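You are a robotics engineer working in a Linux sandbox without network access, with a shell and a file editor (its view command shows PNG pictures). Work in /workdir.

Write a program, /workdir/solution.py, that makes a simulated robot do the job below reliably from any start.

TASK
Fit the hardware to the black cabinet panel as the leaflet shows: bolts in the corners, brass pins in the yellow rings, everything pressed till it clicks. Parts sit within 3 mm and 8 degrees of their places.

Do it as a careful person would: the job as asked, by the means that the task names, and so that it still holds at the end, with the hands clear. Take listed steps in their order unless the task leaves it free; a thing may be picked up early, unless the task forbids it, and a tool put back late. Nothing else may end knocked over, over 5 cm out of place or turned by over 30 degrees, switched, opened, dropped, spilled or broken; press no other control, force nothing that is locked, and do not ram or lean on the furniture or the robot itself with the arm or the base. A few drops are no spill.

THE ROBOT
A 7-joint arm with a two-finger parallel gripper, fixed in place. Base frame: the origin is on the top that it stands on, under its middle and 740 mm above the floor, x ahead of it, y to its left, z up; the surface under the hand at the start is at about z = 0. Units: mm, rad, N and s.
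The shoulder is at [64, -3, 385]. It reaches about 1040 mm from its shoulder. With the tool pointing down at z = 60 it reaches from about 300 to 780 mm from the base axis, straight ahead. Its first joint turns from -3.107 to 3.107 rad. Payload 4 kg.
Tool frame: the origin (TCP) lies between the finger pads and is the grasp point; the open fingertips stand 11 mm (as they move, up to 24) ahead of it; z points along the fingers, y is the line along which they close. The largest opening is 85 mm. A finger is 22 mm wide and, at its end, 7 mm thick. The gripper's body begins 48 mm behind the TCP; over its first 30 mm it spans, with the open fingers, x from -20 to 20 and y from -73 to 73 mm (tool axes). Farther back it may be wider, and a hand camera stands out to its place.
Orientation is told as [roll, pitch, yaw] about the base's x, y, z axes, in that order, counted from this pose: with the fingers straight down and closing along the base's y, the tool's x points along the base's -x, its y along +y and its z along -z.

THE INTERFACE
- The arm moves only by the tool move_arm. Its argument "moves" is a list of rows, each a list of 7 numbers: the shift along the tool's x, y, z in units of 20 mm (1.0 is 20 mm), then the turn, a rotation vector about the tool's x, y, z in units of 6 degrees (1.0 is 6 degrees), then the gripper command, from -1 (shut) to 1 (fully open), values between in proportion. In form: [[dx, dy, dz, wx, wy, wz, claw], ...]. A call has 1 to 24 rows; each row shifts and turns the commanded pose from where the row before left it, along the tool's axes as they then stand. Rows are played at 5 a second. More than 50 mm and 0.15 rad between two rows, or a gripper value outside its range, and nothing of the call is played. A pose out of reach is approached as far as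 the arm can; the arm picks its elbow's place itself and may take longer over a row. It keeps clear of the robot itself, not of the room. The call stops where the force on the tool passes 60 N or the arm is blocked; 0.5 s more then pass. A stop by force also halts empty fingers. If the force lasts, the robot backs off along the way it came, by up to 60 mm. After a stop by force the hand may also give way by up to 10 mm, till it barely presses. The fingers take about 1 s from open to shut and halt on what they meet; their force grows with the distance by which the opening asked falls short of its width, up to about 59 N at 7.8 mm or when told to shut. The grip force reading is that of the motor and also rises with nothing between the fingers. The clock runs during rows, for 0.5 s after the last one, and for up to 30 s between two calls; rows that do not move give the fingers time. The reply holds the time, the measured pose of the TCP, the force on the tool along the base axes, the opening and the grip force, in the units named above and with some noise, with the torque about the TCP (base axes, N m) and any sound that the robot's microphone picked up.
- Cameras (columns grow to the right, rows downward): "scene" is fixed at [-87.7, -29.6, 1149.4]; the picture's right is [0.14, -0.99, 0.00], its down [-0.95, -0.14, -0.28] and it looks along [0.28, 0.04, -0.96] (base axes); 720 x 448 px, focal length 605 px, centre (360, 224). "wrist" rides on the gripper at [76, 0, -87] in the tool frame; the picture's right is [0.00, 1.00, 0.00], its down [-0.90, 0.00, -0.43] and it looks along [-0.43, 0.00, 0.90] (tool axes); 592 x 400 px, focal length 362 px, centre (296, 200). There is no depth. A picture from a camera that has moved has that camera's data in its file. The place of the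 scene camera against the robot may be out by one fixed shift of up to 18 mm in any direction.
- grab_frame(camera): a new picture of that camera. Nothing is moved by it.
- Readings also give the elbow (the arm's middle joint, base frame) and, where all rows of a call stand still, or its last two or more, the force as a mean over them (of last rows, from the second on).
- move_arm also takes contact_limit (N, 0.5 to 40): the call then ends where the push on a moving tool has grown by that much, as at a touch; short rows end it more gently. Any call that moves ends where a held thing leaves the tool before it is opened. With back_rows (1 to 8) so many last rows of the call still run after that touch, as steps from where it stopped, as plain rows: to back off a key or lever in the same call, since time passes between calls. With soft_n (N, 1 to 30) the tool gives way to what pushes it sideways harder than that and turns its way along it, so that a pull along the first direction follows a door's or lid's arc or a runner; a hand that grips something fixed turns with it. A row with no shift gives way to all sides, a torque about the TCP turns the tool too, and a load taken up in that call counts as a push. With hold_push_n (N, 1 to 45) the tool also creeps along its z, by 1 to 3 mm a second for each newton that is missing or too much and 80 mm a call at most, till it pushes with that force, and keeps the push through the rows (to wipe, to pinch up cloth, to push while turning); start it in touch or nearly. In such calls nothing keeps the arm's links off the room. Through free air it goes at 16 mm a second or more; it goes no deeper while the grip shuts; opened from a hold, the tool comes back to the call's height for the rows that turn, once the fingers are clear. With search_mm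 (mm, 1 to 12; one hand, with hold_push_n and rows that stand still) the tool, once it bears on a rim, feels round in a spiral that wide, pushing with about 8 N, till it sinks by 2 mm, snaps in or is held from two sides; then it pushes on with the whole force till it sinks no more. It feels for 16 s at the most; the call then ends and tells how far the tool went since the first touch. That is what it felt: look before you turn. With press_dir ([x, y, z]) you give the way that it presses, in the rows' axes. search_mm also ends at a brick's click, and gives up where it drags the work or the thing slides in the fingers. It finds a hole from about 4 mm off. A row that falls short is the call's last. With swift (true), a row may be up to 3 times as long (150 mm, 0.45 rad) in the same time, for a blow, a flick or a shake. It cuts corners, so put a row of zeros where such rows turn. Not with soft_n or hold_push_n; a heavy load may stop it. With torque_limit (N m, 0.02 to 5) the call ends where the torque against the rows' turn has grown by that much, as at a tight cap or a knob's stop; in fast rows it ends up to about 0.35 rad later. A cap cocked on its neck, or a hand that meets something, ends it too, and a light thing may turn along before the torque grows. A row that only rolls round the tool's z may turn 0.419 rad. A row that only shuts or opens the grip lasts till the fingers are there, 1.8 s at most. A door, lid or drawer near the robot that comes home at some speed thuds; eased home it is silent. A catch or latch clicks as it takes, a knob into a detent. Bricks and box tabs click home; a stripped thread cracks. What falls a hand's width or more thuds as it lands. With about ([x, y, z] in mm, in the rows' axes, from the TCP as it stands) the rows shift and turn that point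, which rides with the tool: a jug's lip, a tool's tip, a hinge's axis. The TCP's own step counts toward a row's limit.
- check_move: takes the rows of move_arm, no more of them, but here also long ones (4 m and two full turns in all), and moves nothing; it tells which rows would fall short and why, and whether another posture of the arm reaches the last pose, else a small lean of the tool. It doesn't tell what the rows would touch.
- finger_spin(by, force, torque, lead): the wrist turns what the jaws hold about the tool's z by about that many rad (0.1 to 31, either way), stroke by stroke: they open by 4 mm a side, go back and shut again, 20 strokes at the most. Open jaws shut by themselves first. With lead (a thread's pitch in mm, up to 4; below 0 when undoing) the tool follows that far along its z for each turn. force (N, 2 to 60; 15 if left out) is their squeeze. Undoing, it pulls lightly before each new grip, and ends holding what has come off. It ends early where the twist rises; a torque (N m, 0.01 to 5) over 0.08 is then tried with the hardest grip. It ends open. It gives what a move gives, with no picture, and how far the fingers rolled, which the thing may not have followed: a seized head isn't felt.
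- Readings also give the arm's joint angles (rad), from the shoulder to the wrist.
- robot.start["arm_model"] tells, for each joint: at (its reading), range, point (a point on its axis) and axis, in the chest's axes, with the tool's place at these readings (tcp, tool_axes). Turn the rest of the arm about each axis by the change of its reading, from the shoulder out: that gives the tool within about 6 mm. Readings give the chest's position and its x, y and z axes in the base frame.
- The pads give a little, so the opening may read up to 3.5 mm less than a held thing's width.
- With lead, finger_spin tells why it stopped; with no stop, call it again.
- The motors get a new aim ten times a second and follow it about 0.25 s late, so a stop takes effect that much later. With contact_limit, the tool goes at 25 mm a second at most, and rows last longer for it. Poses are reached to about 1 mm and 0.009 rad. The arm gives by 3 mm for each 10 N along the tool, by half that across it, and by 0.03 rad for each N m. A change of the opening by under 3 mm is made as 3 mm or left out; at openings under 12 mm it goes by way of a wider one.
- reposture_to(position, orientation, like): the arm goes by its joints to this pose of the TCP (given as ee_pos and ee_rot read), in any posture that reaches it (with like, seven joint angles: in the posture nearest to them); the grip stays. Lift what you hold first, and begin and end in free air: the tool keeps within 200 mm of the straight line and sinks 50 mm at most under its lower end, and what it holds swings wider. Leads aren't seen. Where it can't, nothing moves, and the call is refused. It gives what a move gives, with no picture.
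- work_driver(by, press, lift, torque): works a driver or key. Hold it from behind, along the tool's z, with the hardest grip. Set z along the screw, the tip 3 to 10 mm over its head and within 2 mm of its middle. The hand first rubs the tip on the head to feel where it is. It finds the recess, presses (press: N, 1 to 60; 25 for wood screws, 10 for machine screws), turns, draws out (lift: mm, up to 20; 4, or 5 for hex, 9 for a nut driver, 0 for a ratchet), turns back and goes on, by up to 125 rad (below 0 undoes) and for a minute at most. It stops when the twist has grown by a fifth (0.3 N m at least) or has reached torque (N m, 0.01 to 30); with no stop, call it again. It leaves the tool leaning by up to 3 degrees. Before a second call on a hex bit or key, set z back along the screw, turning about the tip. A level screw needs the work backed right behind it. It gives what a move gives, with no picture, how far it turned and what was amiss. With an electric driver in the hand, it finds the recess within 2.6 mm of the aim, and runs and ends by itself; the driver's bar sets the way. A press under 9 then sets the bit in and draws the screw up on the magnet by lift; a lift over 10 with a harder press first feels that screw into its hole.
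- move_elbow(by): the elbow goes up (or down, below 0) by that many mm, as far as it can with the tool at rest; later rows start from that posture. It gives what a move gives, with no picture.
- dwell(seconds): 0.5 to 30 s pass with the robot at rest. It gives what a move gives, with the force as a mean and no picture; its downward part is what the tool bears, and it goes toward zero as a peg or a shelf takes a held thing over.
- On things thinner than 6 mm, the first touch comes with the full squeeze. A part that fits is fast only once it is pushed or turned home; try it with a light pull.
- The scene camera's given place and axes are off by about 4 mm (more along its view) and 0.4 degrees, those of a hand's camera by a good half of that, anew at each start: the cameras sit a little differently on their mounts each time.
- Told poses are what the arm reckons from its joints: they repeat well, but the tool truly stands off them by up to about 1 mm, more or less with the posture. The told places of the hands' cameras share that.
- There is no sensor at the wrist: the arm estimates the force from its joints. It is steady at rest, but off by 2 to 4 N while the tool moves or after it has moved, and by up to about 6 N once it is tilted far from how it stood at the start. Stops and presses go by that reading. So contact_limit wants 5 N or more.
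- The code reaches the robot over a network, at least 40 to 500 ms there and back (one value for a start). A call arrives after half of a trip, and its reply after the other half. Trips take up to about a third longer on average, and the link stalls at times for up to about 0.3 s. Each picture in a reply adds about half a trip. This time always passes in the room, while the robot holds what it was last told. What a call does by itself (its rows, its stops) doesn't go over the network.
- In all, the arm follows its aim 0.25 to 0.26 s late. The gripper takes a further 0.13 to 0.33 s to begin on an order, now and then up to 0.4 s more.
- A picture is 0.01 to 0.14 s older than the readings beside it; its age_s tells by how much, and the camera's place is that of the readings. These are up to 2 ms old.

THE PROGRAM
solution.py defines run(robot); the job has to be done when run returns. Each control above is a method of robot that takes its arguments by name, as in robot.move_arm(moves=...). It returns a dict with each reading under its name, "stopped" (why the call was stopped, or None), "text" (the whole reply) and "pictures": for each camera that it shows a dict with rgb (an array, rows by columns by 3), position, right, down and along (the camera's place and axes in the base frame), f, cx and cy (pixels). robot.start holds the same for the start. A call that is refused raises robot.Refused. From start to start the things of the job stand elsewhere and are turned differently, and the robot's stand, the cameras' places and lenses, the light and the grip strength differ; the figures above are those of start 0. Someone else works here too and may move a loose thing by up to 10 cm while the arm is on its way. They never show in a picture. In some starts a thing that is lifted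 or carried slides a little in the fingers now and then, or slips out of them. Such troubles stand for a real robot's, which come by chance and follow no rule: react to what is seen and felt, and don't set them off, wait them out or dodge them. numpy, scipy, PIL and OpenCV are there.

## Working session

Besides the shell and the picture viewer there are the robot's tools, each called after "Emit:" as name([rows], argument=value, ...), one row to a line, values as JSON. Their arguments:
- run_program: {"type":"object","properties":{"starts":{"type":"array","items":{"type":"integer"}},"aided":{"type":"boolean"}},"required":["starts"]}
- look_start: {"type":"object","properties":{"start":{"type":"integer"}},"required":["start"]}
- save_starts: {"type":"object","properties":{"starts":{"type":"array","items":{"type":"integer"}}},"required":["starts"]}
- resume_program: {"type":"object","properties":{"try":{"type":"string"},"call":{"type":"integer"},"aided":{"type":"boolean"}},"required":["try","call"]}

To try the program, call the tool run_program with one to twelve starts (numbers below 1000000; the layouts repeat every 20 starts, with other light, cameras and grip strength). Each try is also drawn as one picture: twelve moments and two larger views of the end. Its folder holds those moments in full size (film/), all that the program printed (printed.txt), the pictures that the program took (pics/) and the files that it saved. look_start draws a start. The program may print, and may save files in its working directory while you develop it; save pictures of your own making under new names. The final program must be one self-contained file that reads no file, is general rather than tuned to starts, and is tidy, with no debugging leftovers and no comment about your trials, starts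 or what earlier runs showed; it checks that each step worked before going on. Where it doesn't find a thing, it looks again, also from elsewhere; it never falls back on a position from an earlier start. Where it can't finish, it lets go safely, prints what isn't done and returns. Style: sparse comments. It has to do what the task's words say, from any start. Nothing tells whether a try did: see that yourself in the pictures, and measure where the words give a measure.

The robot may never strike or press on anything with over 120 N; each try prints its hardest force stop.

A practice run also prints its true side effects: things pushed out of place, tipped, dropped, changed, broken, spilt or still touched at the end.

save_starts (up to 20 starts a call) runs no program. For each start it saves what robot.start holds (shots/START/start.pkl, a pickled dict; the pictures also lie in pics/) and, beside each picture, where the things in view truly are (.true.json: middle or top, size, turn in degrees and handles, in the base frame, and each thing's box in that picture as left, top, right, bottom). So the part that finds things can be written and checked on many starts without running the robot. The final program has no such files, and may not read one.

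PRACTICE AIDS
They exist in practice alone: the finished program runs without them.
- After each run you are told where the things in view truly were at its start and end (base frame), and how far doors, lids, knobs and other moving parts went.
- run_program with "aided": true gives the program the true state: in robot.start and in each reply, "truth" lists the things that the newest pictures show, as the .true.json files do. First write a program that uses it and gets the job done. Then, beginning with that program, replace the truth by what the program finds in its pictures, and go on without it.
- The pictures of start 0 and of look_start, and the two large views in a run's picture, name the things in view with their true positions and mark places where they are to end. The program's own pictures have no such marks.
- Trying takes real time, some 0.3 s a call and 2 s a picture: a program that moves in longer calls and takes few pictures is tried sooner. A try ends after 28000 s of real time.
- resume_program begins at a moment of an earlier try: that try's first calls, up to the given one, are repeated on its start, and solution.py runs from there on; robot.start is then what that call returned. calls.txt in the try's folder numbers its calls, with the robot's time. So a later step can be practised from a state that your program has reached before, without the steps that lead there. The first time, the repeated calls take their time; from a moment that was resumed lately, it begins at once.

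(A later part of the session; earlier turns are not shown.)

View /tmp/a.png

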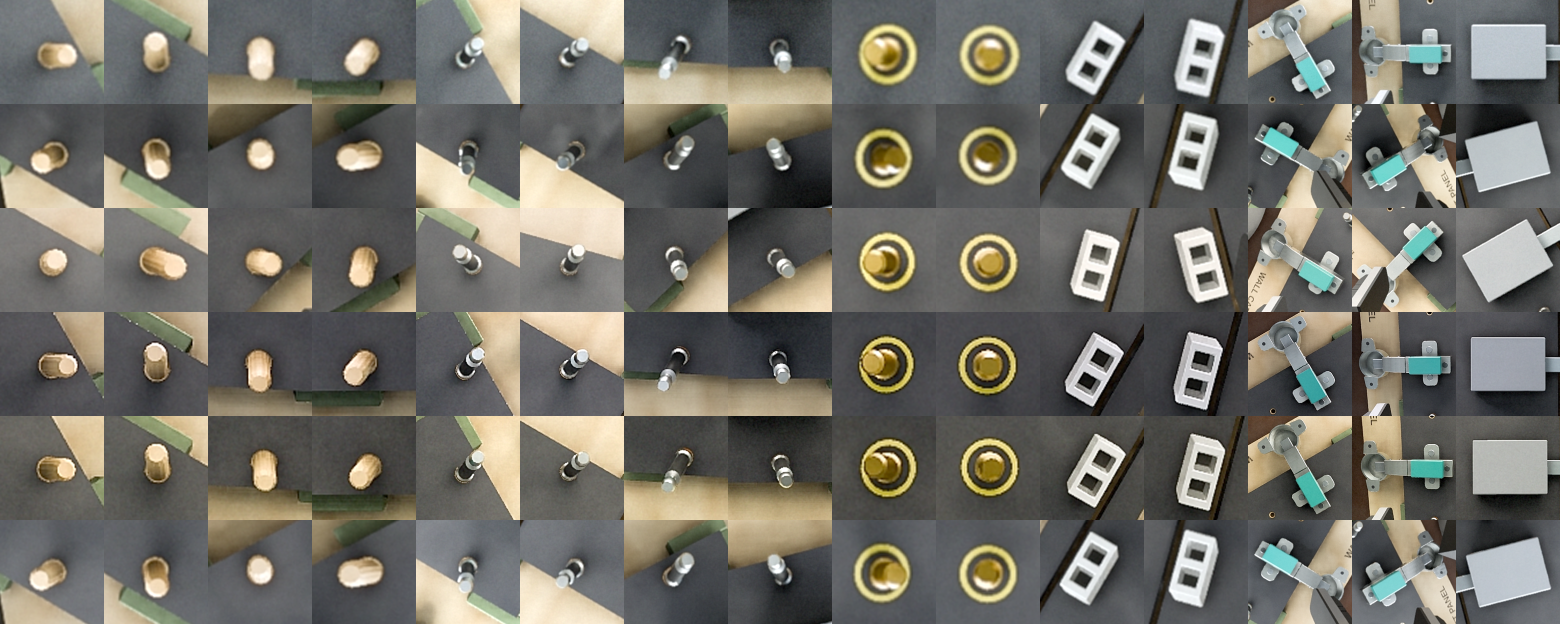

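```bash
cd /workdir; md5sum solution.py; wc -l solution.py; ls runs; du -sh runs; df -h . | tail -1; cat dev/verify.py | head -80
```

```text
2b154f6bb91cb9c156e90263cf55bdc1  solution.py
2307 solution.py
002_start1
003_start2
004_start0
005_start0
006_start0
007_start0
008_start0
009_start0
010_start0
011_start0
012_start0
013_start0
014_start0
015_start1
015_start2
016_start100
016_start103
016_start104
016_start105
016_start106
016_start107
016_start108
016_start109
016_start110
017_start123
017_start135
018_start200
018_start201
018_start202
018_start203
018_start204
018_start205
018_start206
018_start207
018_start208
018_start209
019_start210
019_start211
019_start212
019_start213
019_start214
019_start215
019_start216
019_start217
019_start218
019_start219
020_start220
020_start225
021_start227
022_start240
022_start241
022_start243
022_start244
023_start261
023_start262
023_start265
023_start266
023_start269
023_start270
023_start275
023_start278
024_start282
024_start287
024_start288
024_start289
024_start291
024_start299
025_start308
025_start312
025_start313
025_start314
025_start316
025_start317
026_start302
026_start308
026_start309
026_start312
026_start314
026_start319
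027_start400
027_start401
027_start403
027_start404
027_start405
027_start406
772M	runs
/dev/vda        252G  5.0G   77G   7% /
from lib import *
import json
def pic(f,gap=85):
    j=json.load(open(f[:-4]+'.json')); j['rgb']=np.array(Image.open(f).convert('RGB'))
    v=View(j,gap); v.name=os.path.basename(f); return v
rows=[]
for d in sorted(sum((glob.glob('/workdir/runs/'+a) for a in sys.argv[1:]),[])):
    F=sorted(glob.glob(d+'/pics/*_wrist.png'),key=lambda f:int(os.path.basename(f).split('_')[0]))
    for k in range(0,7):
        v=pic(F[k]); frame=match_panel(v) if v.eye[2]>400 else None
        if frame is not None: break
    V=[v]+[pic(f) for f in F[k+1:k+6]]; frame,mount=calibrate(V,frame); cast=colour_cast([v.settle(frame,mount) for v in V])
    last=[pic(f).settle(frame,mount) for f in F[-14:]]
    k=max(i for i in range(len(last)-5) if all(200<v.eye[2]<250 for v in last[i:i+6])); V=last[k:k+6]
    line=f'{d[-3:]} after survey {len(last)-k-6} views;'; crops=[]; worst=[0,0,0,1]
    for kind in KINDS:
        for place in kind.places:
            mid=carry(place,kind.shape.middle); W=best_views(V,mid); others=np.concatenate([placed(T,o.shape.boxes) for o in KINDS for T in o.places if o is not kind]+[FURNITURE]); sc=nearby(others,mid,70)
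            if kind.name!='hanger':
                T=fit(kind.shape,place,W,stiffness((0.8,0.8,2),0.05),sc,2.5); off=carry(T,kind.shape.middle)-mid; s=support(kind.shape,T,W,sc)
                worst=[max(worst[0],np.hypot(*off[:2])),max(worst[1],off[2]),max(worst[2],apart(T,place)[1]/DEG),min(worst[3],s)]
                if np.hypot(*off[:2])>2 or off[2]>2 or s<0.4: line+=' %s%s s%.2f'%(kind.name,off.round(1),s)
            if kind.name not in ('plate','hinge cover','hanger'):
                v=W[0]; half=int((kind.shape.radius+6)*v.f/np.linalg.norm(v.eye-mid)); crops.append(cv2.resize(overlay(v,[],mid,half,3),(104,104),interpolation=cv2.INTER_AREA))
    print(line,'| worst xy %.1f z %.1f deg %.1f support %.2f'%tuple(worst),flush=True); rows.append(np.hstack(crops))
show(np.vstack(rows))
```

Emit:
run_program(starts=[407,410,411,415,418,419])

```text
start 407: the program ran to its end; ended at 2296 s after 1420 calls; force stops 1, the hardest at 60 N; side effects: none; picture: runs/028_start407/film.png
truly, at the start (base frame, mm): wooden dowel middle [354.0, 444.0, 19.0], turned -68.0 degrees; wooden dowel middle [447.0, 482.0, 19.0], turned 33.0 degrees; wooden dowel middle [180.0, 153.0, 19.0], turned 77.0 degrees; wooden dowel middle [348.0, 419.0, 19.0], turned -45.0 degrees; connecting bolt middle [245.0, 470.0, 39.0], turned -90.0 degrees; connecting bolt middle [245.0, 425.0, 39.0], turned -90.0 degrees; connecting bolt middle [245.0, 380.0, 39.0], turned -90.0 degrees; brass shelf pin middle [340.0, 529.0, 20.0], turned 118.0 degrees; back panel clip middle [310.0, 435.0, 31.0], turned -90.0 degrees; back panel clip middle [341.0, 369.0, 22.0], turned 107.0 degrees; cross plate middle [269.0, -229.0, 25.0], turned -18.0 degrees; cross plate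 middle [98.0, -248.0, 10.0], turned -16.0 degrees; door hinge middle [301.0, -160.0, 28.0], turned -90.0 degrees; door hinge middle [250.0, -336.0, 21.0], turned -172.0 degrees; hinge cover middle [423.0, -160.0, 32.0], turned -90.0 degrees; hinge cover middle [423.0, -260.0, 32.0], turned -90.0 degrees
truly, at the end (base frame, mm): connecting bolt middle [402.0, 309.0, 46.0], turned -104.0 degrees; connecting bolt middle [238.0, -69.0, 45.0], turned -180.0 degrees; connecting bolt middle [238.0, 309.0, 46.0], turned -75.0 degrees; connecting bolt middle [402.0, -69.0, 45.0], turned 15.0 degrees; brass shelf pin middle [396.0, 120.0, 36.0], turned 76.0 degrees; brass shelf pin middle [237.0, 120.0, 36.0], turned -136.0 degrees; back panel clip middle [428.0, 65.0, 37.0], turned 90.0 degrees; cross plate middle [237.0, 242.0, 33.0], turned 90.0 degrees; cross plate middle [237.0, -2.0, 33.0], turned 90.0 degrees; door hinge middle [208.0, 242.0, 43.0], turned -90.0 degrees; door hinge middle [208.0, -2.0, 43.0], turned -90.0 degrees; hinge cover middle [237.0, -2.0, 56.0], turned -90.0 degrees; hinge cover middle [237.0, 242.0, 56.0], turned -90.0 degrees; wall hanger middle [417.0, -15.0, 37.0], turned -90.0 degrees; hanger cover middle [396.0, -15.0, 43.0], turned -90.0 degrees; cabinet panel middle [330.0, 120.0, 24.0], turned -90.0 degrees
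pin: the fingers did not find the part
clip: the part has slipped out
clip: the part has slipped out
clip: the arm did not arrive
clip: the part has slipped out
All parts are fitted.

start 410: the program ran to its end; ended at 1890 s after 1202 calls; force stops 1, the hardest at 60 N; side effects: none; picture: runs/028_start410/film.png
truly, at the start (base frame, mm): wooden dowel middle [285.0, 272.0, 19.0], turned -55.0 degrees; wooden dowel middle [224.0, 308.0, 19.0], turned -150.0 degrees; connecting bolt middle [245.0, 265.0, 39.0], turned -90.0 degrees; connecting bolt middle [245.0, 220.0, 39.0], turned -90.0 degrees; connecting bolt middle [245.0, 175.0, 39.0], turned -90.0 degrees; brass shelf pin middle [268.0, 300.0, 20.0], turned 90.0 degrees; brass shelf pin middle [354.0, 254.0, 20.0], turned -136.0 degrees; back panel clip middle [310.0, 185.0, 31.0], turned -90.0 degrees; cross plate middle [93.0, -522.0, 10.0], turned -137.0 degrees; cross plate middle [227.0, -601.0, 10.0], turned -35.0 degrees; door hinge middle [301.0, -410.0, 28.0], turned -90.0 degrees; door hinge middle [301.0, -510.0, 28.0], turned -90.0 degrees; hinge cover middle [423.0, -410.0, 32.0], turned -90.0 degrees; hinge cover middle [423.0, -510.0, 32.0], turned -90.0 degrees; wall hanger middle [464.0, 180.0, 29.0], turned -159.0 degrees; hardware leaflet middle [599.0, -148.0, 133.0], turned -89.0 degrees
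truly, at the end (base frame, mm): wooden dowel middle [350.0, 58.0, 36.0], turned 30.0 degrees; connecting bolt middle [402.0, 58.0, 45.0], turned -150.0 degrees; connecting bolt middle [238.0, -320.0, 45.0], turned 150.0 degrees; connecting bolt middle [402.0, -320.0, 46.0], turned -164.0 degrees; brass shelf pin middle [396.0, -131.0, 36.0], turned -32.0 degrees; back panel clip middle [428.0, -186.0, 37.0], turned -90.0 degrees; back panel clip middle [428.0, -21.0, 37.0], turned -90.0 degrees; cross plate middle [237.0, -9.0, 33.0], turned -90.0 degrees; cross plate middle [237.0, -253.0, 33.0], turned 90.0 degrees; door hinge middle [208.0, -253.0, 43.0], turned -90.0 degrees; door hinge middle [208.0, -9.0, 43.0], turned -90.0 degrees; hinge cover middle [237.0, -253.0, 56.0], turned 90.0 degrees; wall hanger middle [418.0, -266.0, 37.0], turned -90.0 degrees; hanger cover middle [396.0, -266.0, 43.0], turned -90.0 degrees; cabinet panel middle [330.0, -131.0, 24.0], turned -90.0 degrees; hardware kit board middle [305.0, -130.0, 15.0], turned -90.0 degrees
All parts are fitted.

start 411: the program ran to its end; ended at 1727 s after 1225 calls; force stops 0; side effects: none; picture: runs/028_start411/film.png
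truly, at the start (base frame, mm): wooden dowel middle [346.0, 240.0, 19.0], turned -98.0 degrees; wooden dowel middle [127.0, 316.0, 4.0], turned 160.0 degrees; wooden dowel middle [448.0, 103.0, 19.0], turned 55.0 degrees; connecting bolt middle [245.0, 265.0, 39.0], turned -90.0 degrees; connecting bolt middle [245.0, 220.0, 39.0], turned -90.0 degrees; connecting bolt middle [245.0, 175.0, 39.0], turned -90.0 degrees; connecting bolt middle [245.0, 130.0, 39.0], turned -90.0 degrees; brass shelf pin middle [179.0, 300.0, 20.0], turned 151.0 degrees; brass shelf pin middle [349.0, 197.0, 20.0], turned -64.0 degrees; back panel clip middle [353.0, 95.0, 22.0], turned 86.0 degrees; back panel clip middle [310.0, 128.0, 31.0], turned -90.0 degrees; cross plate middle [185.0, -410.0, 27.0], turned -90.0 degrees; cross plate middle [131.0, -480.0, 10.0], turned 90.0 degrees; door hinge middle [301.0, -410.0, 28.0], turned -90.0 degrees; door hinge middle [251.0, -563.0, 20.0], turned -46.0 degrees; hinge cover middle [423.0, -410.0, 32.0], turned -90.0 degrees
truly, at the end (base frame, mm): connecting bolt middle [238.0, 58.0, 46.0], turned -136.0 degrees; connecting bolt middle [402.0, 58.0, 46.0], turned -32.0 degrees; connecting bolt middle [402.0, -320.0, 45.0], turned -168.0 degrees; brass shelf pin middle [237.0, -131.0, 36.0], turned -16.0 degrees; brass shelf pin middle [396.0, -131.0, 36.0], turned -60.0 degrees; back panel clip middle [428.0, -186.0, 37.0], turned -90.0 degrees; back panel clip middle [428.0, -21.0, 37.0], turned 90.0 degrees; cross plate middle [237.0, -9.0, 33.0], turned -90.0 degrees; cross plate middle [237.0, -253.0, 33.0], turned 90.0 degrees; door hinge middle [208.0, -253.0, 43.0], turned -90.0 degrees; door hinge middle [208.0, -9.0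, 43.0], turned -90.0 degrees; hinge cover middle [237.0, -253.0, 56.0], turned 90.0 degrees; hinge cover middle [237.0, -9.0, 56.0], turned -91.0 degrees; wall hanger middle [417.0, -266.0, 37.0], turned -90.0 degrees; hanger cover middle [396.0, -266.0, 43.0], turned -90.0 degrees; cabinet panel middle [330.0, -131.0, 24.0], turned -90.0 degrees
All parts are fitted.

start 415: the program ran to its end; ended at 2019 s after 1310 calls; force stops 1, the hardest at 60 N; side effects: none; picture: runs/028_start415/film.png
truly, at the start (base frame, mm): wooden dowel middle [273.0, 573.0, 19.0], turned -47.0 degrees; wooden dowel middle [449.0, 501.0, 19.0], turned 59.0 degrees; wooden dowel middle [314.0, 395.0, 19.0], turned 56.0 degrees; wooden dowel middle [428.0, 407.0, 19.0], turned -11.0 degrees; connecting bolt middle [245.0, 565.0, 39.0], turned -90.0 degrees; connecting bolt middle [245.0, 520.0, 39.0], turned -90.0 degrees; connecting bolt middle [245.0, 475.0, 39.0], turned -90.0 degrees; connecting bolt middle [245.0, 430.0, 39.0], turned -90.0 degrees; brass shelf pin middle [216.0, 629.0, 5.0], turned 31.0 degrees; brass shelf pin middle [411.0, 519.0, 20.0], turned -21.0 degrees; back panel clip middle [310.0, 485.0, 31.0], turned -90.0 degrees; back panel clip middle [353.0, 434.0, 22.0], turned -69.0 degrees; cross plate middle [135.0, -240.0, 17.0], turned 108.0 degrees; cross plate middle [193.0, -275.0, 17.0], turned 114.0 degrees; door hinge middle [301.0, -110.0, 28.0], turned -90.0 degrees; door hinge middle [301.0, -210.0, 28.0], turned -90.0 degrees
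truly, at the end (base frame, mm): wooden dowel middle [351.0, -19.0, 35.0], turned 107.0 degrees; connecting bolt middle [403.0, -19.0, 46.0], turned 150.0 degrees; connecting bolt middle [403.0, 359.0, 45.0], turned -149.0 degrees; connecting bolt middle [239.0, -19.0, 45.0], turned -165.0 degrees; brass shelf pin middle [397.0, 170.0, 36.0], turned 75.0 degrees; back panel clip middle [429.0, 280.0, 37.0], turned -90.0 degrees; back panel clip middle [429.0, 115.0, 37.0], turned -90.0 degrees; cross plate middle [238.0, 48.0, 33.0], turned -90.0 degrees; door hinge middle [209.0, 48.0, 43.0], turned -90.0 degrees; door hinge middle [209.0, 292.0, 43.0], turned -90.0 degrees; hinge cover middle [238.0, 48.0, 56.0], turned -89.0 degrees; wall hanger middle [418.0, 34.0, 37.0], turned -90.0 degrees; hanger cover middle [397.0, 35.0, 43.0], turned -90.0 degrees; cabinet panel middle [331.0, 170.0, 24.0], turned -90.0 degrees; hardware kit board middle [305.0, 170.0, 15.0], turned -90.0 degrees; hardware leaflet middle [592.0, 171.0, 133.0], turned -91.0 degrees
All parts are fitted.

start 418: the program ran to its end; ended at 2165 s after 1495 calls; force stops 0; side effects: none; picture: runs/028_start418/film.png
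truly, at the start (base frame, mm): wooden dowel middle [372.0, 576.0, 19.0], turned 74.0 degrees; wooden dowel middle [354.0, 519.0, 19.0], turned -80.0 degrees; wooden dowel middle [378.0, 390.0, 19.0], turned 21.0 degrees; back panel clip middle [310.0, 485.0, 31.0], turned -90.0 degrees; back panel clip middle [342.0, 432.0, 22.0], turned -23.0 degrees; cross plate middle [294.0, -291.0, 10.0], turned 25.0 degrees; cross plate middle [192.0, -182.0, 25.0], turned 161.0 degrees; door hinge middle [307.0, -165.0, 26.0], turned -92.0 degrees; hinge cover middle [423.0, -110.0, 32.0], turned -90.0 degrees; hinge cover middle [423.0, -210.0, 32.0], turned -90.0 degrees; wall hanger middle [237.0, 606.0, 29.0], turned 89.0 degrees; hanger cover middle [405.0, 450.0, 25.0], turned -90.0 degrees; hardware leaflet middle [599.0, 131.0, 133.0], turned -90.0 degrees; cabinet panel middle [330.0, 170.0, 24.0], turned -90.0 degrees; hardware kit board middle [305.0, 170.0, 15.0], turned -90.0 degrees
truly, at the end (base frame, mm): brass shelf pin middle [238.0, 170.0, 36.0], turned 30.0 degrees; brass shelf pin middle [397.0, 170.0, 36.0], turned 44.0 degrees; back panel clip middle [429.0, 280.0, 37.0], turned -90.0 degrees; back panel clip middle [429.0, 115.0, 37.0], turned 90.0 degrees; cross plate middle [238.0, 48.0, 33.0], turned 90.0 degrees; cross plate middle [238.0, 292.0, 33.0], turned -90.0 degrees; door hinge middle [209.0, 48.0, 43.0], turned -90.0 degrees; door hinge middle [209.0, 292.0, 43.0], turned -90.0 degrees; hinge cover middle [238.0, 292.0, 56.0], turned 90.0 degrees; hinge cover middle [238.0, 48.0, 56.0], turned -91.0 degrees; wall hanger middle [418.0, 35.0, 37.0], turned -90.0 degrees; hanger cover middle [397.0, 35.0, 43.0], turned -90.0 degrees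; cabinet panel middle [331.0, 170.0, 24.0], turned -90.0 degrees; hardware kit board middle [305.0, 170.0, 15.0], turned -90.0 degrees; hardware leaflet middle [599.0, 131.0, 133.0], turned -90.0 degrees
pin: the part has moved
clip: the fingers did not find the part
clip: the fingers did not find the part
clip: the part has shifted in the fingers
All parts are fitted.

start 419: the program ran to its end; ended at 1931 s after 1250 calls; force stops 1, the hardest at 60 N; side effects: none; picture: runs/028_start419/film.png
truly, at the start (base frame, mm): wooden dowel middle [447.0, 400.0, 19.0], turned 0.0 degrees; wooden dowel middle [319.0, 448.0, 19.0], turned 41.0 degrees; wooden dowel middle [345.0, 323.0, 19.0], turned -16.0 degrees; back panel clip middle [310.0, 335.0, 31.0], turned -90.0 degrees; cross plate middle [103.0, -400.0, 10.0], turned -157.0 degrees; cross plate middle [219.0, -422.0, 17.0], turned 36.0 degrees; door hinge middle [301.0, -260.0, 28.0], turned -90.0 degrees; door hinge middle [311.0, -426.0, 21.0], turned 164.0 degrees; hinge cover middle [423.0, -260.0, 32.0], turned -90.0 degrees; hinge cover middle [423.0, -360.0, 32.0], turned -90.0 degrees; wall hanger middle [485.0, 444.0, 18.0], turned -81.0 degrees; hanger cover middle [405.0, 300.0, 25.0], turned -90.0 degrees; hardware leaflet middle [598.0, -4.0, 133.0], turned -93.0 degrees; cabinet panel middle [330.0, 20.0, 24.0], turned -90.0 degrees; hardware kit board middle [305.0, 20.0, 15.0], turned -90.0 degrees
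truly, at the end (base frame, mm): connecting bolt middle [239.0, -169.0, 46.0], turned 165.0 degrees; brass shelf pin middle [238.0, 20.0, 36.0], turned 18.0 degrees; back panel clip middle [429.0, 130.0, 37.0], turned 90.0 degrees; back panel clip middle [429.0, -35.0, 37.0], turned -90.0 degrees; cross plate middle [238.0, 142.0, 33.0], turned 90.0 degrees; cross plate middle [238.0, -102.0, 33.0], turned -90.0 degrees; door hinge middle [209.0, 142.0, 43.0], turned -90.0 degrees; door hinge middle [209.0, -102.0, 43.0], turned -90.0 degrees; hinge cover middle [238.0, 142.0, 56.0], turned -90.0 degrees; hinge cover middle [238.0, -102.0, 56.0], turned -91.0 degrees; wall hanger middle [418.0, -115.0, 37.0], turned -90.0 degrees; hanger cover middle [397.0, -115.0, 43.0], turned -90.0 degrees; cabinet panel middle [331.0, 20.0, 24.0], turned -90.0 degrees; hardware kit board middle [305.0, 20.0, 15.0], turned -90.0 degrees; hardware leaflet middle [598.0, -4.0, 133.0], turned -93.0 degrees
pin: the part has slipped out
hinge: the part has slipped out
All parts are fitted.
```

```bash
cd /workdir; md5sum solution.py; ls runs | tail -7; time python dev/verify.py '028_*'
```

```text
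2b154f6bb91cb9c156e90263cf55bdc1  solution.py
027_start406
028_start407
028_start410
028_start411
028_start415
028_start418
028_start419
407 after survey 0 views; | worst xy 0.9 z 1.7 deg 6.3 support 0.65
410 after survey 0 views; hinge cover[0.6 0.6 2.3] s0.76 hinge cover[0.5 0.6 2.1] s0.77 hanger cover[0.5 0.2 2. ] s0.93 | worst xy 1.1 z 2.3 deg 2.9 support 0.61
411 after survey 0 views; dowel[ 0.2 -0.   2.2] s0.70 hinge cover[0.8 0.5 2.3] s0.83 | worst xy 1.1 z 2.3 deg 2.1 support 0.57
415 after survey 0 views; hinge cover[-0.1  0.8  2.5] s0.78 | worst xy 1.0 z 2.5 deg 2.2 support 0.60
418 after survey 0 views; | worst xy 1.1 z 0.9 deg 5.4 support 0.60
419 after survey 4 views; | worst xy 1.2 z 1.1 deg 5.3 support 0.54
real	0m24.503s
user	0m28.906s
sys	0m0.445s
```

View /tmp/a.png

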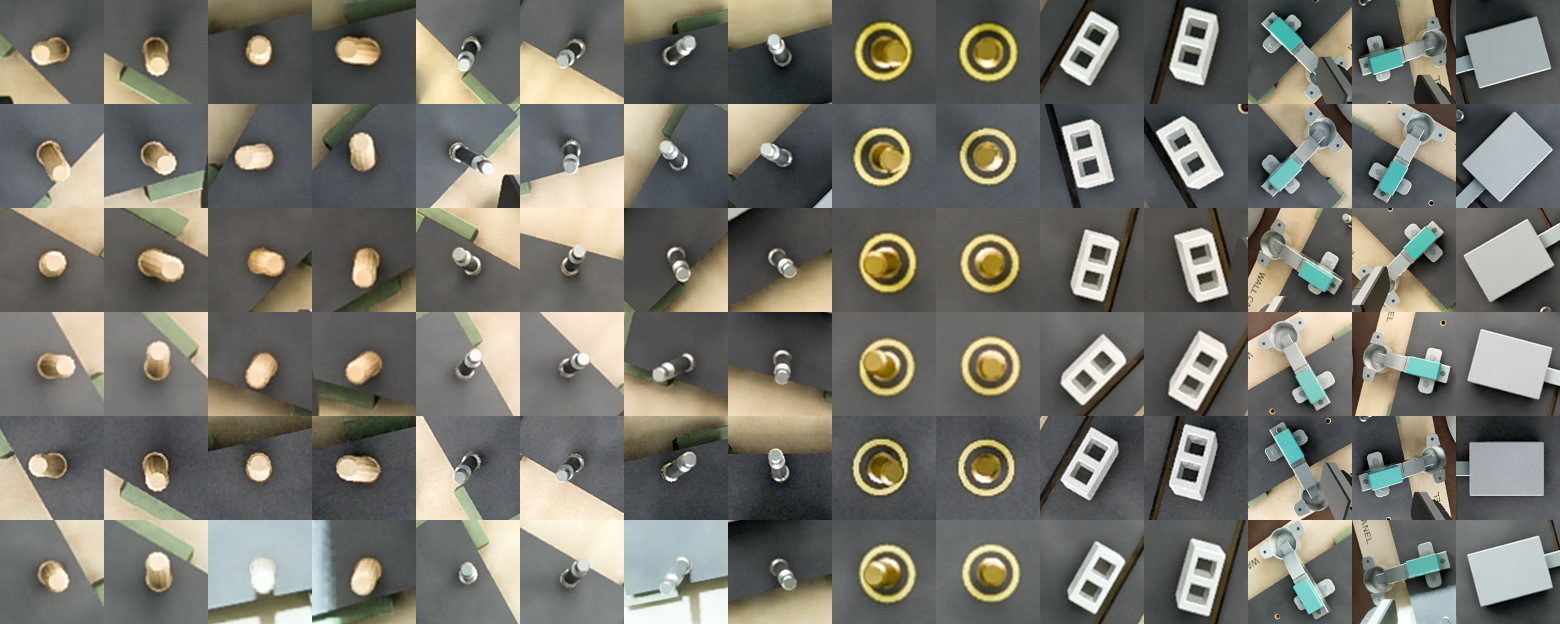

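```bash
cd /workdir; mkdir -p /tmp/sheets; cp /tmp/a.png /tmp/sheets/028.png; rm -rf runs/027_*/pics; grep -n "#" solution.py | head -40; echo; grep -n -i -E "open\(|pickle|truth|imwrite|\.save\(|np\.load|json|start [0-9]|trial|debug" solution.py | head; sed -n 1,30p solution.py
```

```text
22:# ---------------------------------------------------------------- geometry
92:# ---------------------------------------------------------------- the arm
155:# ---------------------------------------------------------------- clearance
223:# ---------------------------------------------------------------- pictures
258:        # The squared slope of the picture, as a vector at twice the slope's angle.
313:# ---------------------------------------------------------------- the panel
314:# From here on places are in the panel's frame: its middle, x to the right, y toward the groove.
440:# ---------------------------------------------------------------- shapes
601:# ---------------------------------------------------------------- the kit
602:# A part's own frame lies at the level of the panel's top when the part is fitted.
727:# The holes in the panel and in the racks, as x, y and radius.
756:# ---------------------------------------------------------------- moving
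1001:# ---------------------------------------------------------------- finding parts
1393:# ---------------------------------------------------------------- the workplace
1594:# ---------------------------------------------------------------- choosing grasps
1619:# Holds that only do for moving a part to a better spot.
1900:# ---------------------------------------------------------------- handling
1902:# How far over its seat a part is when it first can touch, and when it has surely gone in.
1905:# Where a part is tried after each look at it: away from the camera, which judges that way worst, and across.
2149:# ---------------------------------------------------------------- the job

"""Fits the cabinet hardware to the panel in the leaflet's order."""
import contextlib
import functools
import itertools

import cv2
import numpy as np
from scipy import ndimage
from scipy.optimize import least_squares
from scipy.spatial import ConvexHull, cKDTree
from scipy.spatial.transform import Rotation

DEG = np.pi / 180
EX, EY, EZ = np.eye(3)
DOWN = np.diag([-1.0, 1.0, -1.0])


class Trouble(Exception):
    """A step did not work out."""


# ---------------------------------------------------------------- geometry

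def unit(v):
    v = np.asarray(v, float)
    return v / np.linalg.norm(v, axis=-1, keepdims=True)


def turn(w):
    return cv2.Rodrigues(np.asarray(w, float))[0]
```

Emit:
run_program(starts=[402,408,409,412])

```text
start 402: the program ran to its end; ended at 2737 s after 1553 calls; force stops 1, the hardest at 60 N; side effects: none; picture: runs/029_start402/film.png
truly, at the start (base frame, mm): wooden dowel middle [322.0, 447.0, 19.0], turned 50.0 degrees; wooden dowel middle [181.0, 125.0, 19.0], turned -41.0 degrees; brass shelf pin middle [487.0, 315.0, 5.0], turned -65.0 degrees; back panel clip middle [310.0, 335.0, 31.0], turned -90.0 degrees; back panel clip middle [360.0, 252.0, 22.0], turned -23.0 degrees; cross plate middle [143.0, -442.0, 10.0], turned -51.0 degrees; cross plate middle [133.0, -355.0, 17.0], turned -161.0 degrees; door hinge middle [323.0, -298.0, 26.0], turned -64.0 degrees; hinge cover middle [423.0, -260.0, 32.0], turned -90.0 degrees; hinge cover middle [423.0, -360.0, 32.0], turned -90.0 degrees; wall hanger middle [460.0, 435.0, 29.0], turned 11.0 degrees; hanger cover middle [405.0, 300.0, 25.0], turned -90.0 degrees; hardware leaflet middle [606.0, 104.0, 133.0], turned -88.0 degrees; cabinet panel middle [330.0, 20.0, 24.0], turned -90.0 degrees; hardware kit board middle [305.0, 20.0, 15.0], turned -90.0 degrees
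truly, at the end (base frame, mm): connecting bolt middle [239.0, -169.0, 46.0], turned 166.0 degrees; brass shelf pin middle [238.0, 20.0, 36.0], turned -164.0 degrees; back panel clip middle [429.0, 130.0, 37.0], turned 90.0 degrees; back panel clip middle [429.0, -35.0, 37.0], turned -90.0 degrees; cross plate middle [238.0, 142.0, 33.0], turned 90.0 degrees; cross plate middle [238.0, -102.0, 33.0], turned -90.0 degrees; door hinge middle [209.0, -102.0, 43.0], turned -90.0 degrees; door hinge middle [209.0, 142.0, 43.0], turned -90.0 degrees; hinge cover middle [238.0, 142.0, 56.0], turned -90.0 degrees; hinge cover middle [238.0, -102.0, 56.0], turned -91.0 degrees; wall hanger middle [418.0, -115.0, 37.0], turned -90.0 degrees; hanger cover middle [397.0, -115.0, 43.0], turned -90.0 degrees; cabinet panel middle [331.0, 20.0, 24.0], turned -90.0 degrees; hardware kit board middle [305.0, 20.0, 15.0], turned -90.0 degrees; hardware leaflet middle [606.0, 104.0, 133.0], turned -88.0 degrees
dowel: the part has slipped out
pin: the part has slipped out
plate: the part has slipped out
plate: the part has shifted in the fingers
All parts are fitted.

start 408: the program ran to its end; ended at 2766 s after 1844 calls; force stops 1, the hardest at 60 N; side effects: none; picture: runs/029_start408/film.png
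truly, at the start (base frame, mm): wooden dowel middle [458.0, 195.0, 19.0], turned 65.0 degrees; connecting bolt middle [245.0, 265.0, 39.0], turned -90.0 degrees; connecting bolt middle [245.0, 220.0, 39.0], turned -90.0 degrees; connecting bolt middle [245.0, 175.0, 39.0], turned -90.0 degrees; connecting bolt middle [245.0, 130.0, 39.0], turned -90.0 degrees; brass shelf pin middle [373.0, 251.0, 26.0], turned 97.0 degrees; back panel clip middle [342.0, 188.0, 22.0], turned -102.0 degrees; back panel clip middle [344.0, 120.0, 22.0], turned -45.0 degrees; cross plate middle [185.0, -410.0, 27.0], turned -90.0 degrees; cross plate middle [305.0, -585.0, 21.0], turned 47.0 degrees; door hinge middle [282.0, -439.0, 26.0], turned 44.0 degrees; door hinge middle [169.0, -597.0, 11.0], turned 64.0 degrees; hinge cover middle [423.0, -410.0, 32.0], turned -90.0 degrees; hinge cover middle [423.0, -510.0, 32.0], turned -90.0 degrees; wall hanger middle [460.0, 270.0, 32.0], turned 67.0 degrees; hanger cover middle [405.0, 150.0, 25.0], turned -90.0 degrees
truly, at the end (base frame, mm): connecting bolt middle [238.0, 58.0, 46.0], turned -150.0 degrees; connecting bolt middle [238.0, -320.0, 46.0], turned 150.0 degrees; connecting bolt middle [402.0, -320.0, 46.0], turned -166.0 degrees; brass shelf pin middle [237.0, -131.0, 36.0], turned 119.0 degrees; brass shelf pin middle [396.0, -131.0, 36.0], turned -73.0 degrees; back panel clip middle [428.0, -186.0, 37.0], turned 90.0 degrees; cross plate middle [237.0, -9.0, 33.0], turned -90.0 degrees; cross plate middle [237.0, -253.0, 33.0], turned 90.0 degrees; door hinge middle [208.0, -9.0, 43.0], turned -90.0 degrees; door hinge middle [208.0, -253.0, 43.0], turned -90.0 degrees; hinge cover middle [237.0, -9.0, 56.0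], turned -90.0 degrees; hinge cover middle [237.0, -253.0, 56.0], turned 90.0 degrees; wall hanger middle [418.0, -266.0, 37.0], turned -90.0 degrees; hanger cover middle [396.0, -266.0, 43.0], turned -90.0 degrees; cabinet panel middle [330.0, -131.0, 24.0], turned -90.0 degrees; hardware kit board middle [305.0, -130.0, 15.0], turned -90.0 degrees
dowel: the part has slipped out
pin: the part has slipped out
pin: the part is not where it was
pin: the part is not where it was
pin: the part is not where it was
pin: the part is not where it was
pin: the part is not where it was
pin: the part is not where it was
All parts are fitted.

start 409: the program ran to its end; ended at 2322 s after 1531 calls; force stops 2, the hardest at 60 N; side effects: none; picture: runs/029_start409/film.png
truly, at the start (base frame, mm): wooden dowel middle [364.0, 401.0, 19.0], turned -53.0 degrees; wooden dowel middle [430.0, 387.0, 19.0], turned -91.0 degrees; connecting bolt middle [245.0, 565.0, 39.0], turned -90.0 degrees; connecting bolt middle [245.0, 520.0, 39.0], turned -90.0 degrees; connecting bolt middle [245.0, 475.0, 39.0], turned -90.0 degrees; connecting bolt middle [245.0, 430.0, 39.0], turned -90.0 degrees; brass shelf pin middle [397.0, 515.0, 20.0], turned 73.0 degrees; brass shelf pin middle [366.0, 597.0, 20.0], turned 73.0 degrees; back panel clip middle [350.0, 482.0, 22.0], turned 83.0 degrees; back panel clip middle [310.0, 428.0, 31.0], turned -90.0 degrees; cross plate middle [180.0, -286.0, 10.0], turned 5.0 degrees; cross plate middle [132.0, -206.0, 17.0], turned -167.0 degrees; door hinge middle [301.0, -110.0, 28.0], turned -90.0 degrees; door hinge middle [272.0, -186.0, 26.0], turned 94.0 degrees; hinge cover middle [423.0, -110.0, 32.0], turned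 -90.0 degrees; hinge cover middle [423.0, -210.0, 32.0], turned -90.0 degrees
truly, at the end (base frame, mm): wooden dowel middle [351.0, -19.0, 36.0], turned -75.0 degrees; wooden dowel middle [291.0, -19.0, 36.0], turned 12.0 degrees; connecting bolt middle [239.0, -19.0, 45.0], turned 165.0 degrees; connecting bolt middle [403.0, -19.0, 46.0], turned 72.0 degrees; connecting bolt middle [239.0, 359.0, 45.0], turned 103.0 degrees; brass shelf pin middle [238.0, 170.0, 36.0], turned 29.0 degrees; brass shelf pin middle [397.0, 170.0, 36.0], turned 75.0 degrees; back panel clip middle [429.0, 115.0, 37.0], turned 90.0 degrees; back panel clip middle [429.0, 280.0, 37.0], turned 90.0 degrees; cross plate middle [238.0, 48.0, 33.0], turned 90.0 degrees; cross plate middle [238.0, 292.0, 33.0], turned -90.0 degrees; door hinge middle [209.0, 292.0, 43.0], turned -90.0 degrees; door hinge middle [209.0, 48.0, 43.0], turned -90.0 degrees; hinge cover middle [238.0, 292.0, 56.0], turned 90.0 degrees; hinge cover middle [238.0, 48.0, 56.0], turned -91.0 degrees; wall hanger middle [418.0, 35.0, 37.0], turned -90.0 degrees
plate: the part has slipped out
hanger: the part has shifted in the fingers
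hanger: the part is not where it was
hanger: the part has slipped out
All parts are fitted.

start 412: the program ran to its end; ended at 1758 s after 1132 calls; force stops 0; side effects: none; picture: runs/029_start412/film.png
truly, at the start (base frame, mm): wooden dowel middle [185.0, 265.0, 30.0], turned -90.0 degrees; wooden dowel middle [173.0, 298.0, 19.0], turned 8.0 degrees; wooden dowel middle [181.0, -28.0, 19.0], turned -24.0 degrees; connecting bolt middle [245.0, 265.0, 39.0], turned -90.0 degrees; connecting bolt middle [245.0, 220.0, 39.0], turned -90.0 degrees; connecting bolt middle [245.0, 175.0, 39.0], turned -90.0 degrees; brass shelf pin middle [390.0, 274.0, 20.0], turned 127.0 degrees; brass shelf pin middle [155.0, 274.0, 20.0], turned 99.0 degrees; back panel clip middle [310.0, 185.0, 31.0], turned -90.0 degrees; cross plate middle [185.0, -410.0, 27.0], turned -90.0 degrees; cross plate middle [144.0, -505.0, 25.0], turned -73.0 degrees; door hinge middle [301.0, -410.0, 28.0], turned -90.0 degrees; door hinge middle [305.0, -557.0, 26.0], turned -107.0 degrees; hinge cover middle [423.0, -410.0, 32.0], turned -90.0 degrees; hinge cover middle [423.0, -510.0, 32.0], turned -90.0 degrees; wall hanger middle [469.0, 287.0, 29.0], turned -40.0 degrees
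truly, at the end (base frame, mm): connecting bolt middle [238.0, 59.0, 46.0], turned -120.0 degrees; connecting bolt middle [402.0, 58.0, 45.0], turned 75.0 degrees; connecting bolt middle [238.0, -320.0, 45.0], turned 157.0 degrees; brass shelf pin middle [396.0, -131.0, 36.0], turned -15.0 degrees; brass shelf pin middle [237.0, -130.0, 36.0], turned -17.0 degrees; back panel clip middle [428.0, -186.0, 37.0], turned -90.0 degrees; back panel clip middle [428.0, -21.0, 37.0], turned -90.0 degrees; cross plate middle [237.0, -8.0, 33.0], turned -90.0 degrees; cross plate middle [237.0, -252.0, 33.0], turned -90.0 degrees; door hinge middle [208.0, -9.0, 43.0], turned -90.0 degrees; door hinge middle [208.0, -252.0, 43.0], turned -90.0 degrees; hinge cover middle [237.0, -252.0, 56.0], turned -90.0 degrees; hinge cover middle [237.0, -8.0, 56.0], turned 90.0 degrees; hanger cover middle [396.0, -266.0, 43.0], turned -90.0 degrees; cabinet panel middle [330.0, -131.0, 24.0], turned -90.0 degrees; hardware kit board middle [305.0, -130.0, 15.0], turned -90.0 degrees
All parts are fitted.
```

```bash
cd /workdir; python dev/verify.py '029_*'; cp /tmp/a.png /tmp/sheets/029.png
```

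```text
402 after survey 0 views; | worst xy 0.8 z 1.5 deg 2.5 support 0.60
408 after survey 0 views; | worst xy 1.2 z 1.8 deg 3.1 support 0.58
409 after survey 0 views; | worst xy 1.0 z 1.8 deg 3.1 support 0.59
412 after survey 0 views; plate[0.4 0.2 3.1] s0.72 | worst xy 0.7 z 3.1 deg 2.1 support 0.58
```

View /tmp/a.png

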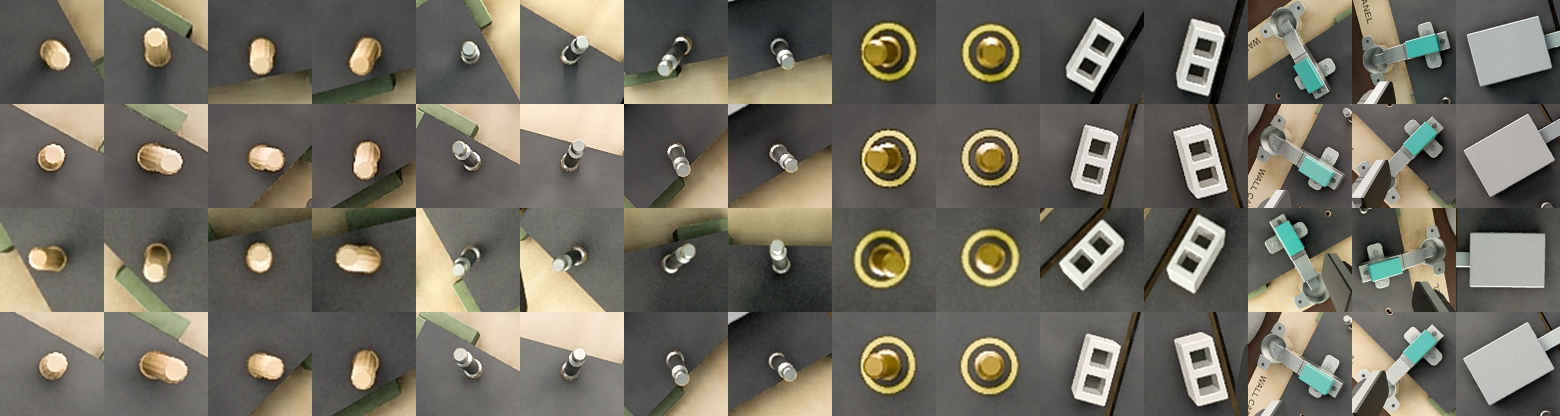

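```bash
cd /workdir; ls runs/029_start408 | head; cat runs/029_start408/printed.txt | head -20; sed -n 1,8p runs/029_start408/calls.txt; grep -n "not where it was" solution.py; sed -n 2149,2307p solution.py
```

```text
calls.txt
film
film.png
pics
printed.txt
solution.py
dowel: the part has slipped out
pin: the part has slipped out
pin: the part is not where it was
pin: the part is not where it was
pin: the part is not where it was
pin: the part is not where it was
pin: the part is not where it was
pin: the part is not where it was
All parts are fitted.
1 1.2 s move_arm
2 4.1 s move_arm
3 4.9 s move_arm
4 7.5 s reposture_to
5 8.4 s move_arm
6 8.5 s grab_frame
7 11.0 s move_arm
8 11.1 s grab_frame
2205:            raise Trouble("the part is not where it was")
# ---------------------------------------------------------------- the job

ATTEMPTS = 20


def on_panel(part):
    return (np.abs(part.middle[:2]) < (200, 130)).all()


class Job:
    """Works through the leaflet's steps; done holds the fitted parts by their kind's name and their place's number."""

    def __init__(self, arm, done):
        self.arm, self.done = arm, done
        self.bench = Bench(arm)
        self.hand = Hand(self.bench)
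        self.pops = self.shoves = 0

    def plan(self, part, place):
        """The cost, the grasp, and the pose to lay the part down in first, if any."""
        planner = self.hand.planner(part)
        cost, grasp = planner.direct(part.kind, part.T, place)
        staged = planner.staged(part.kind, part.T, place) if cost > 4.5 else (np.inf, None, None)
        return staged if staged[0] + (2.0 if on_panel(part) else 0.3) < cost else (cost, grasp, None)

    def choose(self, kind, place):
        """The loose part that is easiest to fit; one that is on the panel already comes first."""
        bench = self.bench
        bench.find_missing(kind)
        loose = bench.loose(kind)
        loose = [part for part in loose if kind.stands(part.T, [place])] or list(filter(on_panel, loose)) or loose
        if len(loose) < 2:
            return next(iter(loose), None)
        return min(loose, key=lambda part: self.plan(part, place)[0])

    def is_in(self, part, place, views):
        bench, middle = self.bench, carry(place, part.kind.shape.middle)
        return (bench.stands_at(part, place, views)
                or bench.stands_at(part, place, bench.close_views(middle, 150 + part.kind.shape.radius)))

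    def clear_away(self, part, place):
        """Takes other loose parts that lie about the place to the middle of the panel."""
        room = placed(place, part.kind.shape.boxes)
        for other in list(self.bench.parts):
            if other is not part and not other.fitted and on_panel(other) and clearance(other.boxes, room) < 22:
                if self.bench.locate(other):
                    grasp, rest = self.hand.planner(other).tumbled(other.kind, other.T)
                    if grasp:
                        self.hand.pick(other, grasp)
                        self.hand.put_down(rest)

    def advance(self, part, place):
        """Takes a part one step toward its place; true once it has clicked in there."""
        hand, kind = self.hand, part.kind
        self.clear_away(part, place)
        if not self.bench.locate(part):
            raise Trouble("the part is not where it was")
        _, grasp, rest = self.plan(part, place)
        if grasp is None and not kind.round:
            grasp, rest = hand.planner(part).tumbled(kind, part.T)
        misses = sum(np.linalg.norm(tool[:3, 3] - part.middle) < 45 for tool in hand.failed)
        if (grasp is None or misses > 2) and not kind.stands(part.T, kind.homes + kind.places):
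            shove = hand.planner(part).shove(part, self.shoves)
            if shove:
                self.shoves += 1
                hand.failed.clear()
                hand.shove(part, *shove)
                return False
        if grasp is None:
            if kind.stands(part.T, [place]):
                return hand.press(part, place)
            raise Trouble("there is no way to take the part")
        hand.pick(part, grasp)
        if rest is not None:
            hand.put_down(rest)
            hand.failed.pop()
            return False
        clicked = hand.insert(place)
        is_in = self.is_in(part, place, [self.arm.look()])
        return clicked or (is_in and hand.press(part, place))

    def install(self, kind, n):
        """Works at one place till a part has clicked in there or a fitted one is heard to come out; false on giving up."""
        part, place = None, kind.places[n]
        self.hand.failed.clear()
        self.shoves = 0
        for attempt in range(1, ATTEMPTS):
            try:
                if attempt % 4 == 0:
                    self.bench.check_panel()
                if attempt % 8 == 0:
                    self.bench.start_afresh([part] if part else [])
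                if part not in self.bench.loose(kind):
                    part = self.choose(kind, place)
                if part is None:
                    return False
                if self.advance(part, place):
                    part.T, part.fitted = place @ flat(0, 0, 0, heading((inv(place) @ part.T)[:, 0])), True
                    self.done[kind.name, n] = part
                    return True
            except (Trouble, ValueError) as trouble:
                print(f"{kind.name}: {trouble}")
                self.hand.recover()
            if self.arm.pops > self.pops:
                return True
        return False

    def due(self, given_up):
        """The first place in the leaflet's order that is open and has what it rests on."""
        return next(((kind, n) for kind in KINDS for n in range(len(kind.places))
                     if (kind.name, n) not in [*self.done, *given_up]
                     and (kind.name not in RESTS_ON or (RESTS_ON[kind.name], n) in self.done)), None)

    def fit_all(self):
        given_up = []
        while self.due(given_up):
            kind, n = self.due(given_up)
            if not self.install(kind, n) or self.arm.pops > 10:
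                given_up.append((kind.name, n))
            if self.arm.pops > self.pops:
                self.check_all()

    def still_in(self, part, place, views):
        return self.is_in(part, place, best_views(views, part.middle)) or (
            self.bench.locate(part) and part.kind.stands(part.T, [place]))

    def check_all(self):
        """Looks the fitted parts over: one that is gone is loose again, one that may stand proud is pressed again."""
        popped, self.pops = self.arm.pops > self.pops, self.arm.pops
        views = self.bench.survey([(-140, -70), (-140, 60), (0, 60), (140, 60), (140, -70), (0, -70)], 220)
        for (name, n), part in list(self.done.items()):
            place = part.kind.places[n]
            covered = any(RESTS_ON.get(other) == name for other, k in self.done if k == n)
            baseless = name in RESTS_ON and (RESTS_ON[name], n) not in self.done
            if baseless or ((popped or not covered) and not self.still_in(part, place, views)):
                part.fitted = False
                del self.done[name, n]
            elif not covered and (popped or (part.middle - carry(place, part.kind.shape.middle))[2] > 4.5):
                with contextlib.suppress(Trouble):
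                    self.hand.press(part, place)

    def work(self):
        try:
            self.fit_all()
            self.check_all()
            self.fit_all()
        finally:
            self.hand.recover()


def run(robot):
    arm, done = Arm(robot), {}
    try:
        Job(arm, done).work()
        arm.line(arm.raised(arm.T, hand_boxes(arm.gap), 150))
    except Exception as error:
        print(f"Stopped: {error}")
    left = [f"{kind.name} {n + 1}" for kind in KINDS for n in range(len(kind.homes)) if (kind.name, n) not in done]
    print("Not done: " + ", ".join(left) if left else "All parts are fitted.")
```

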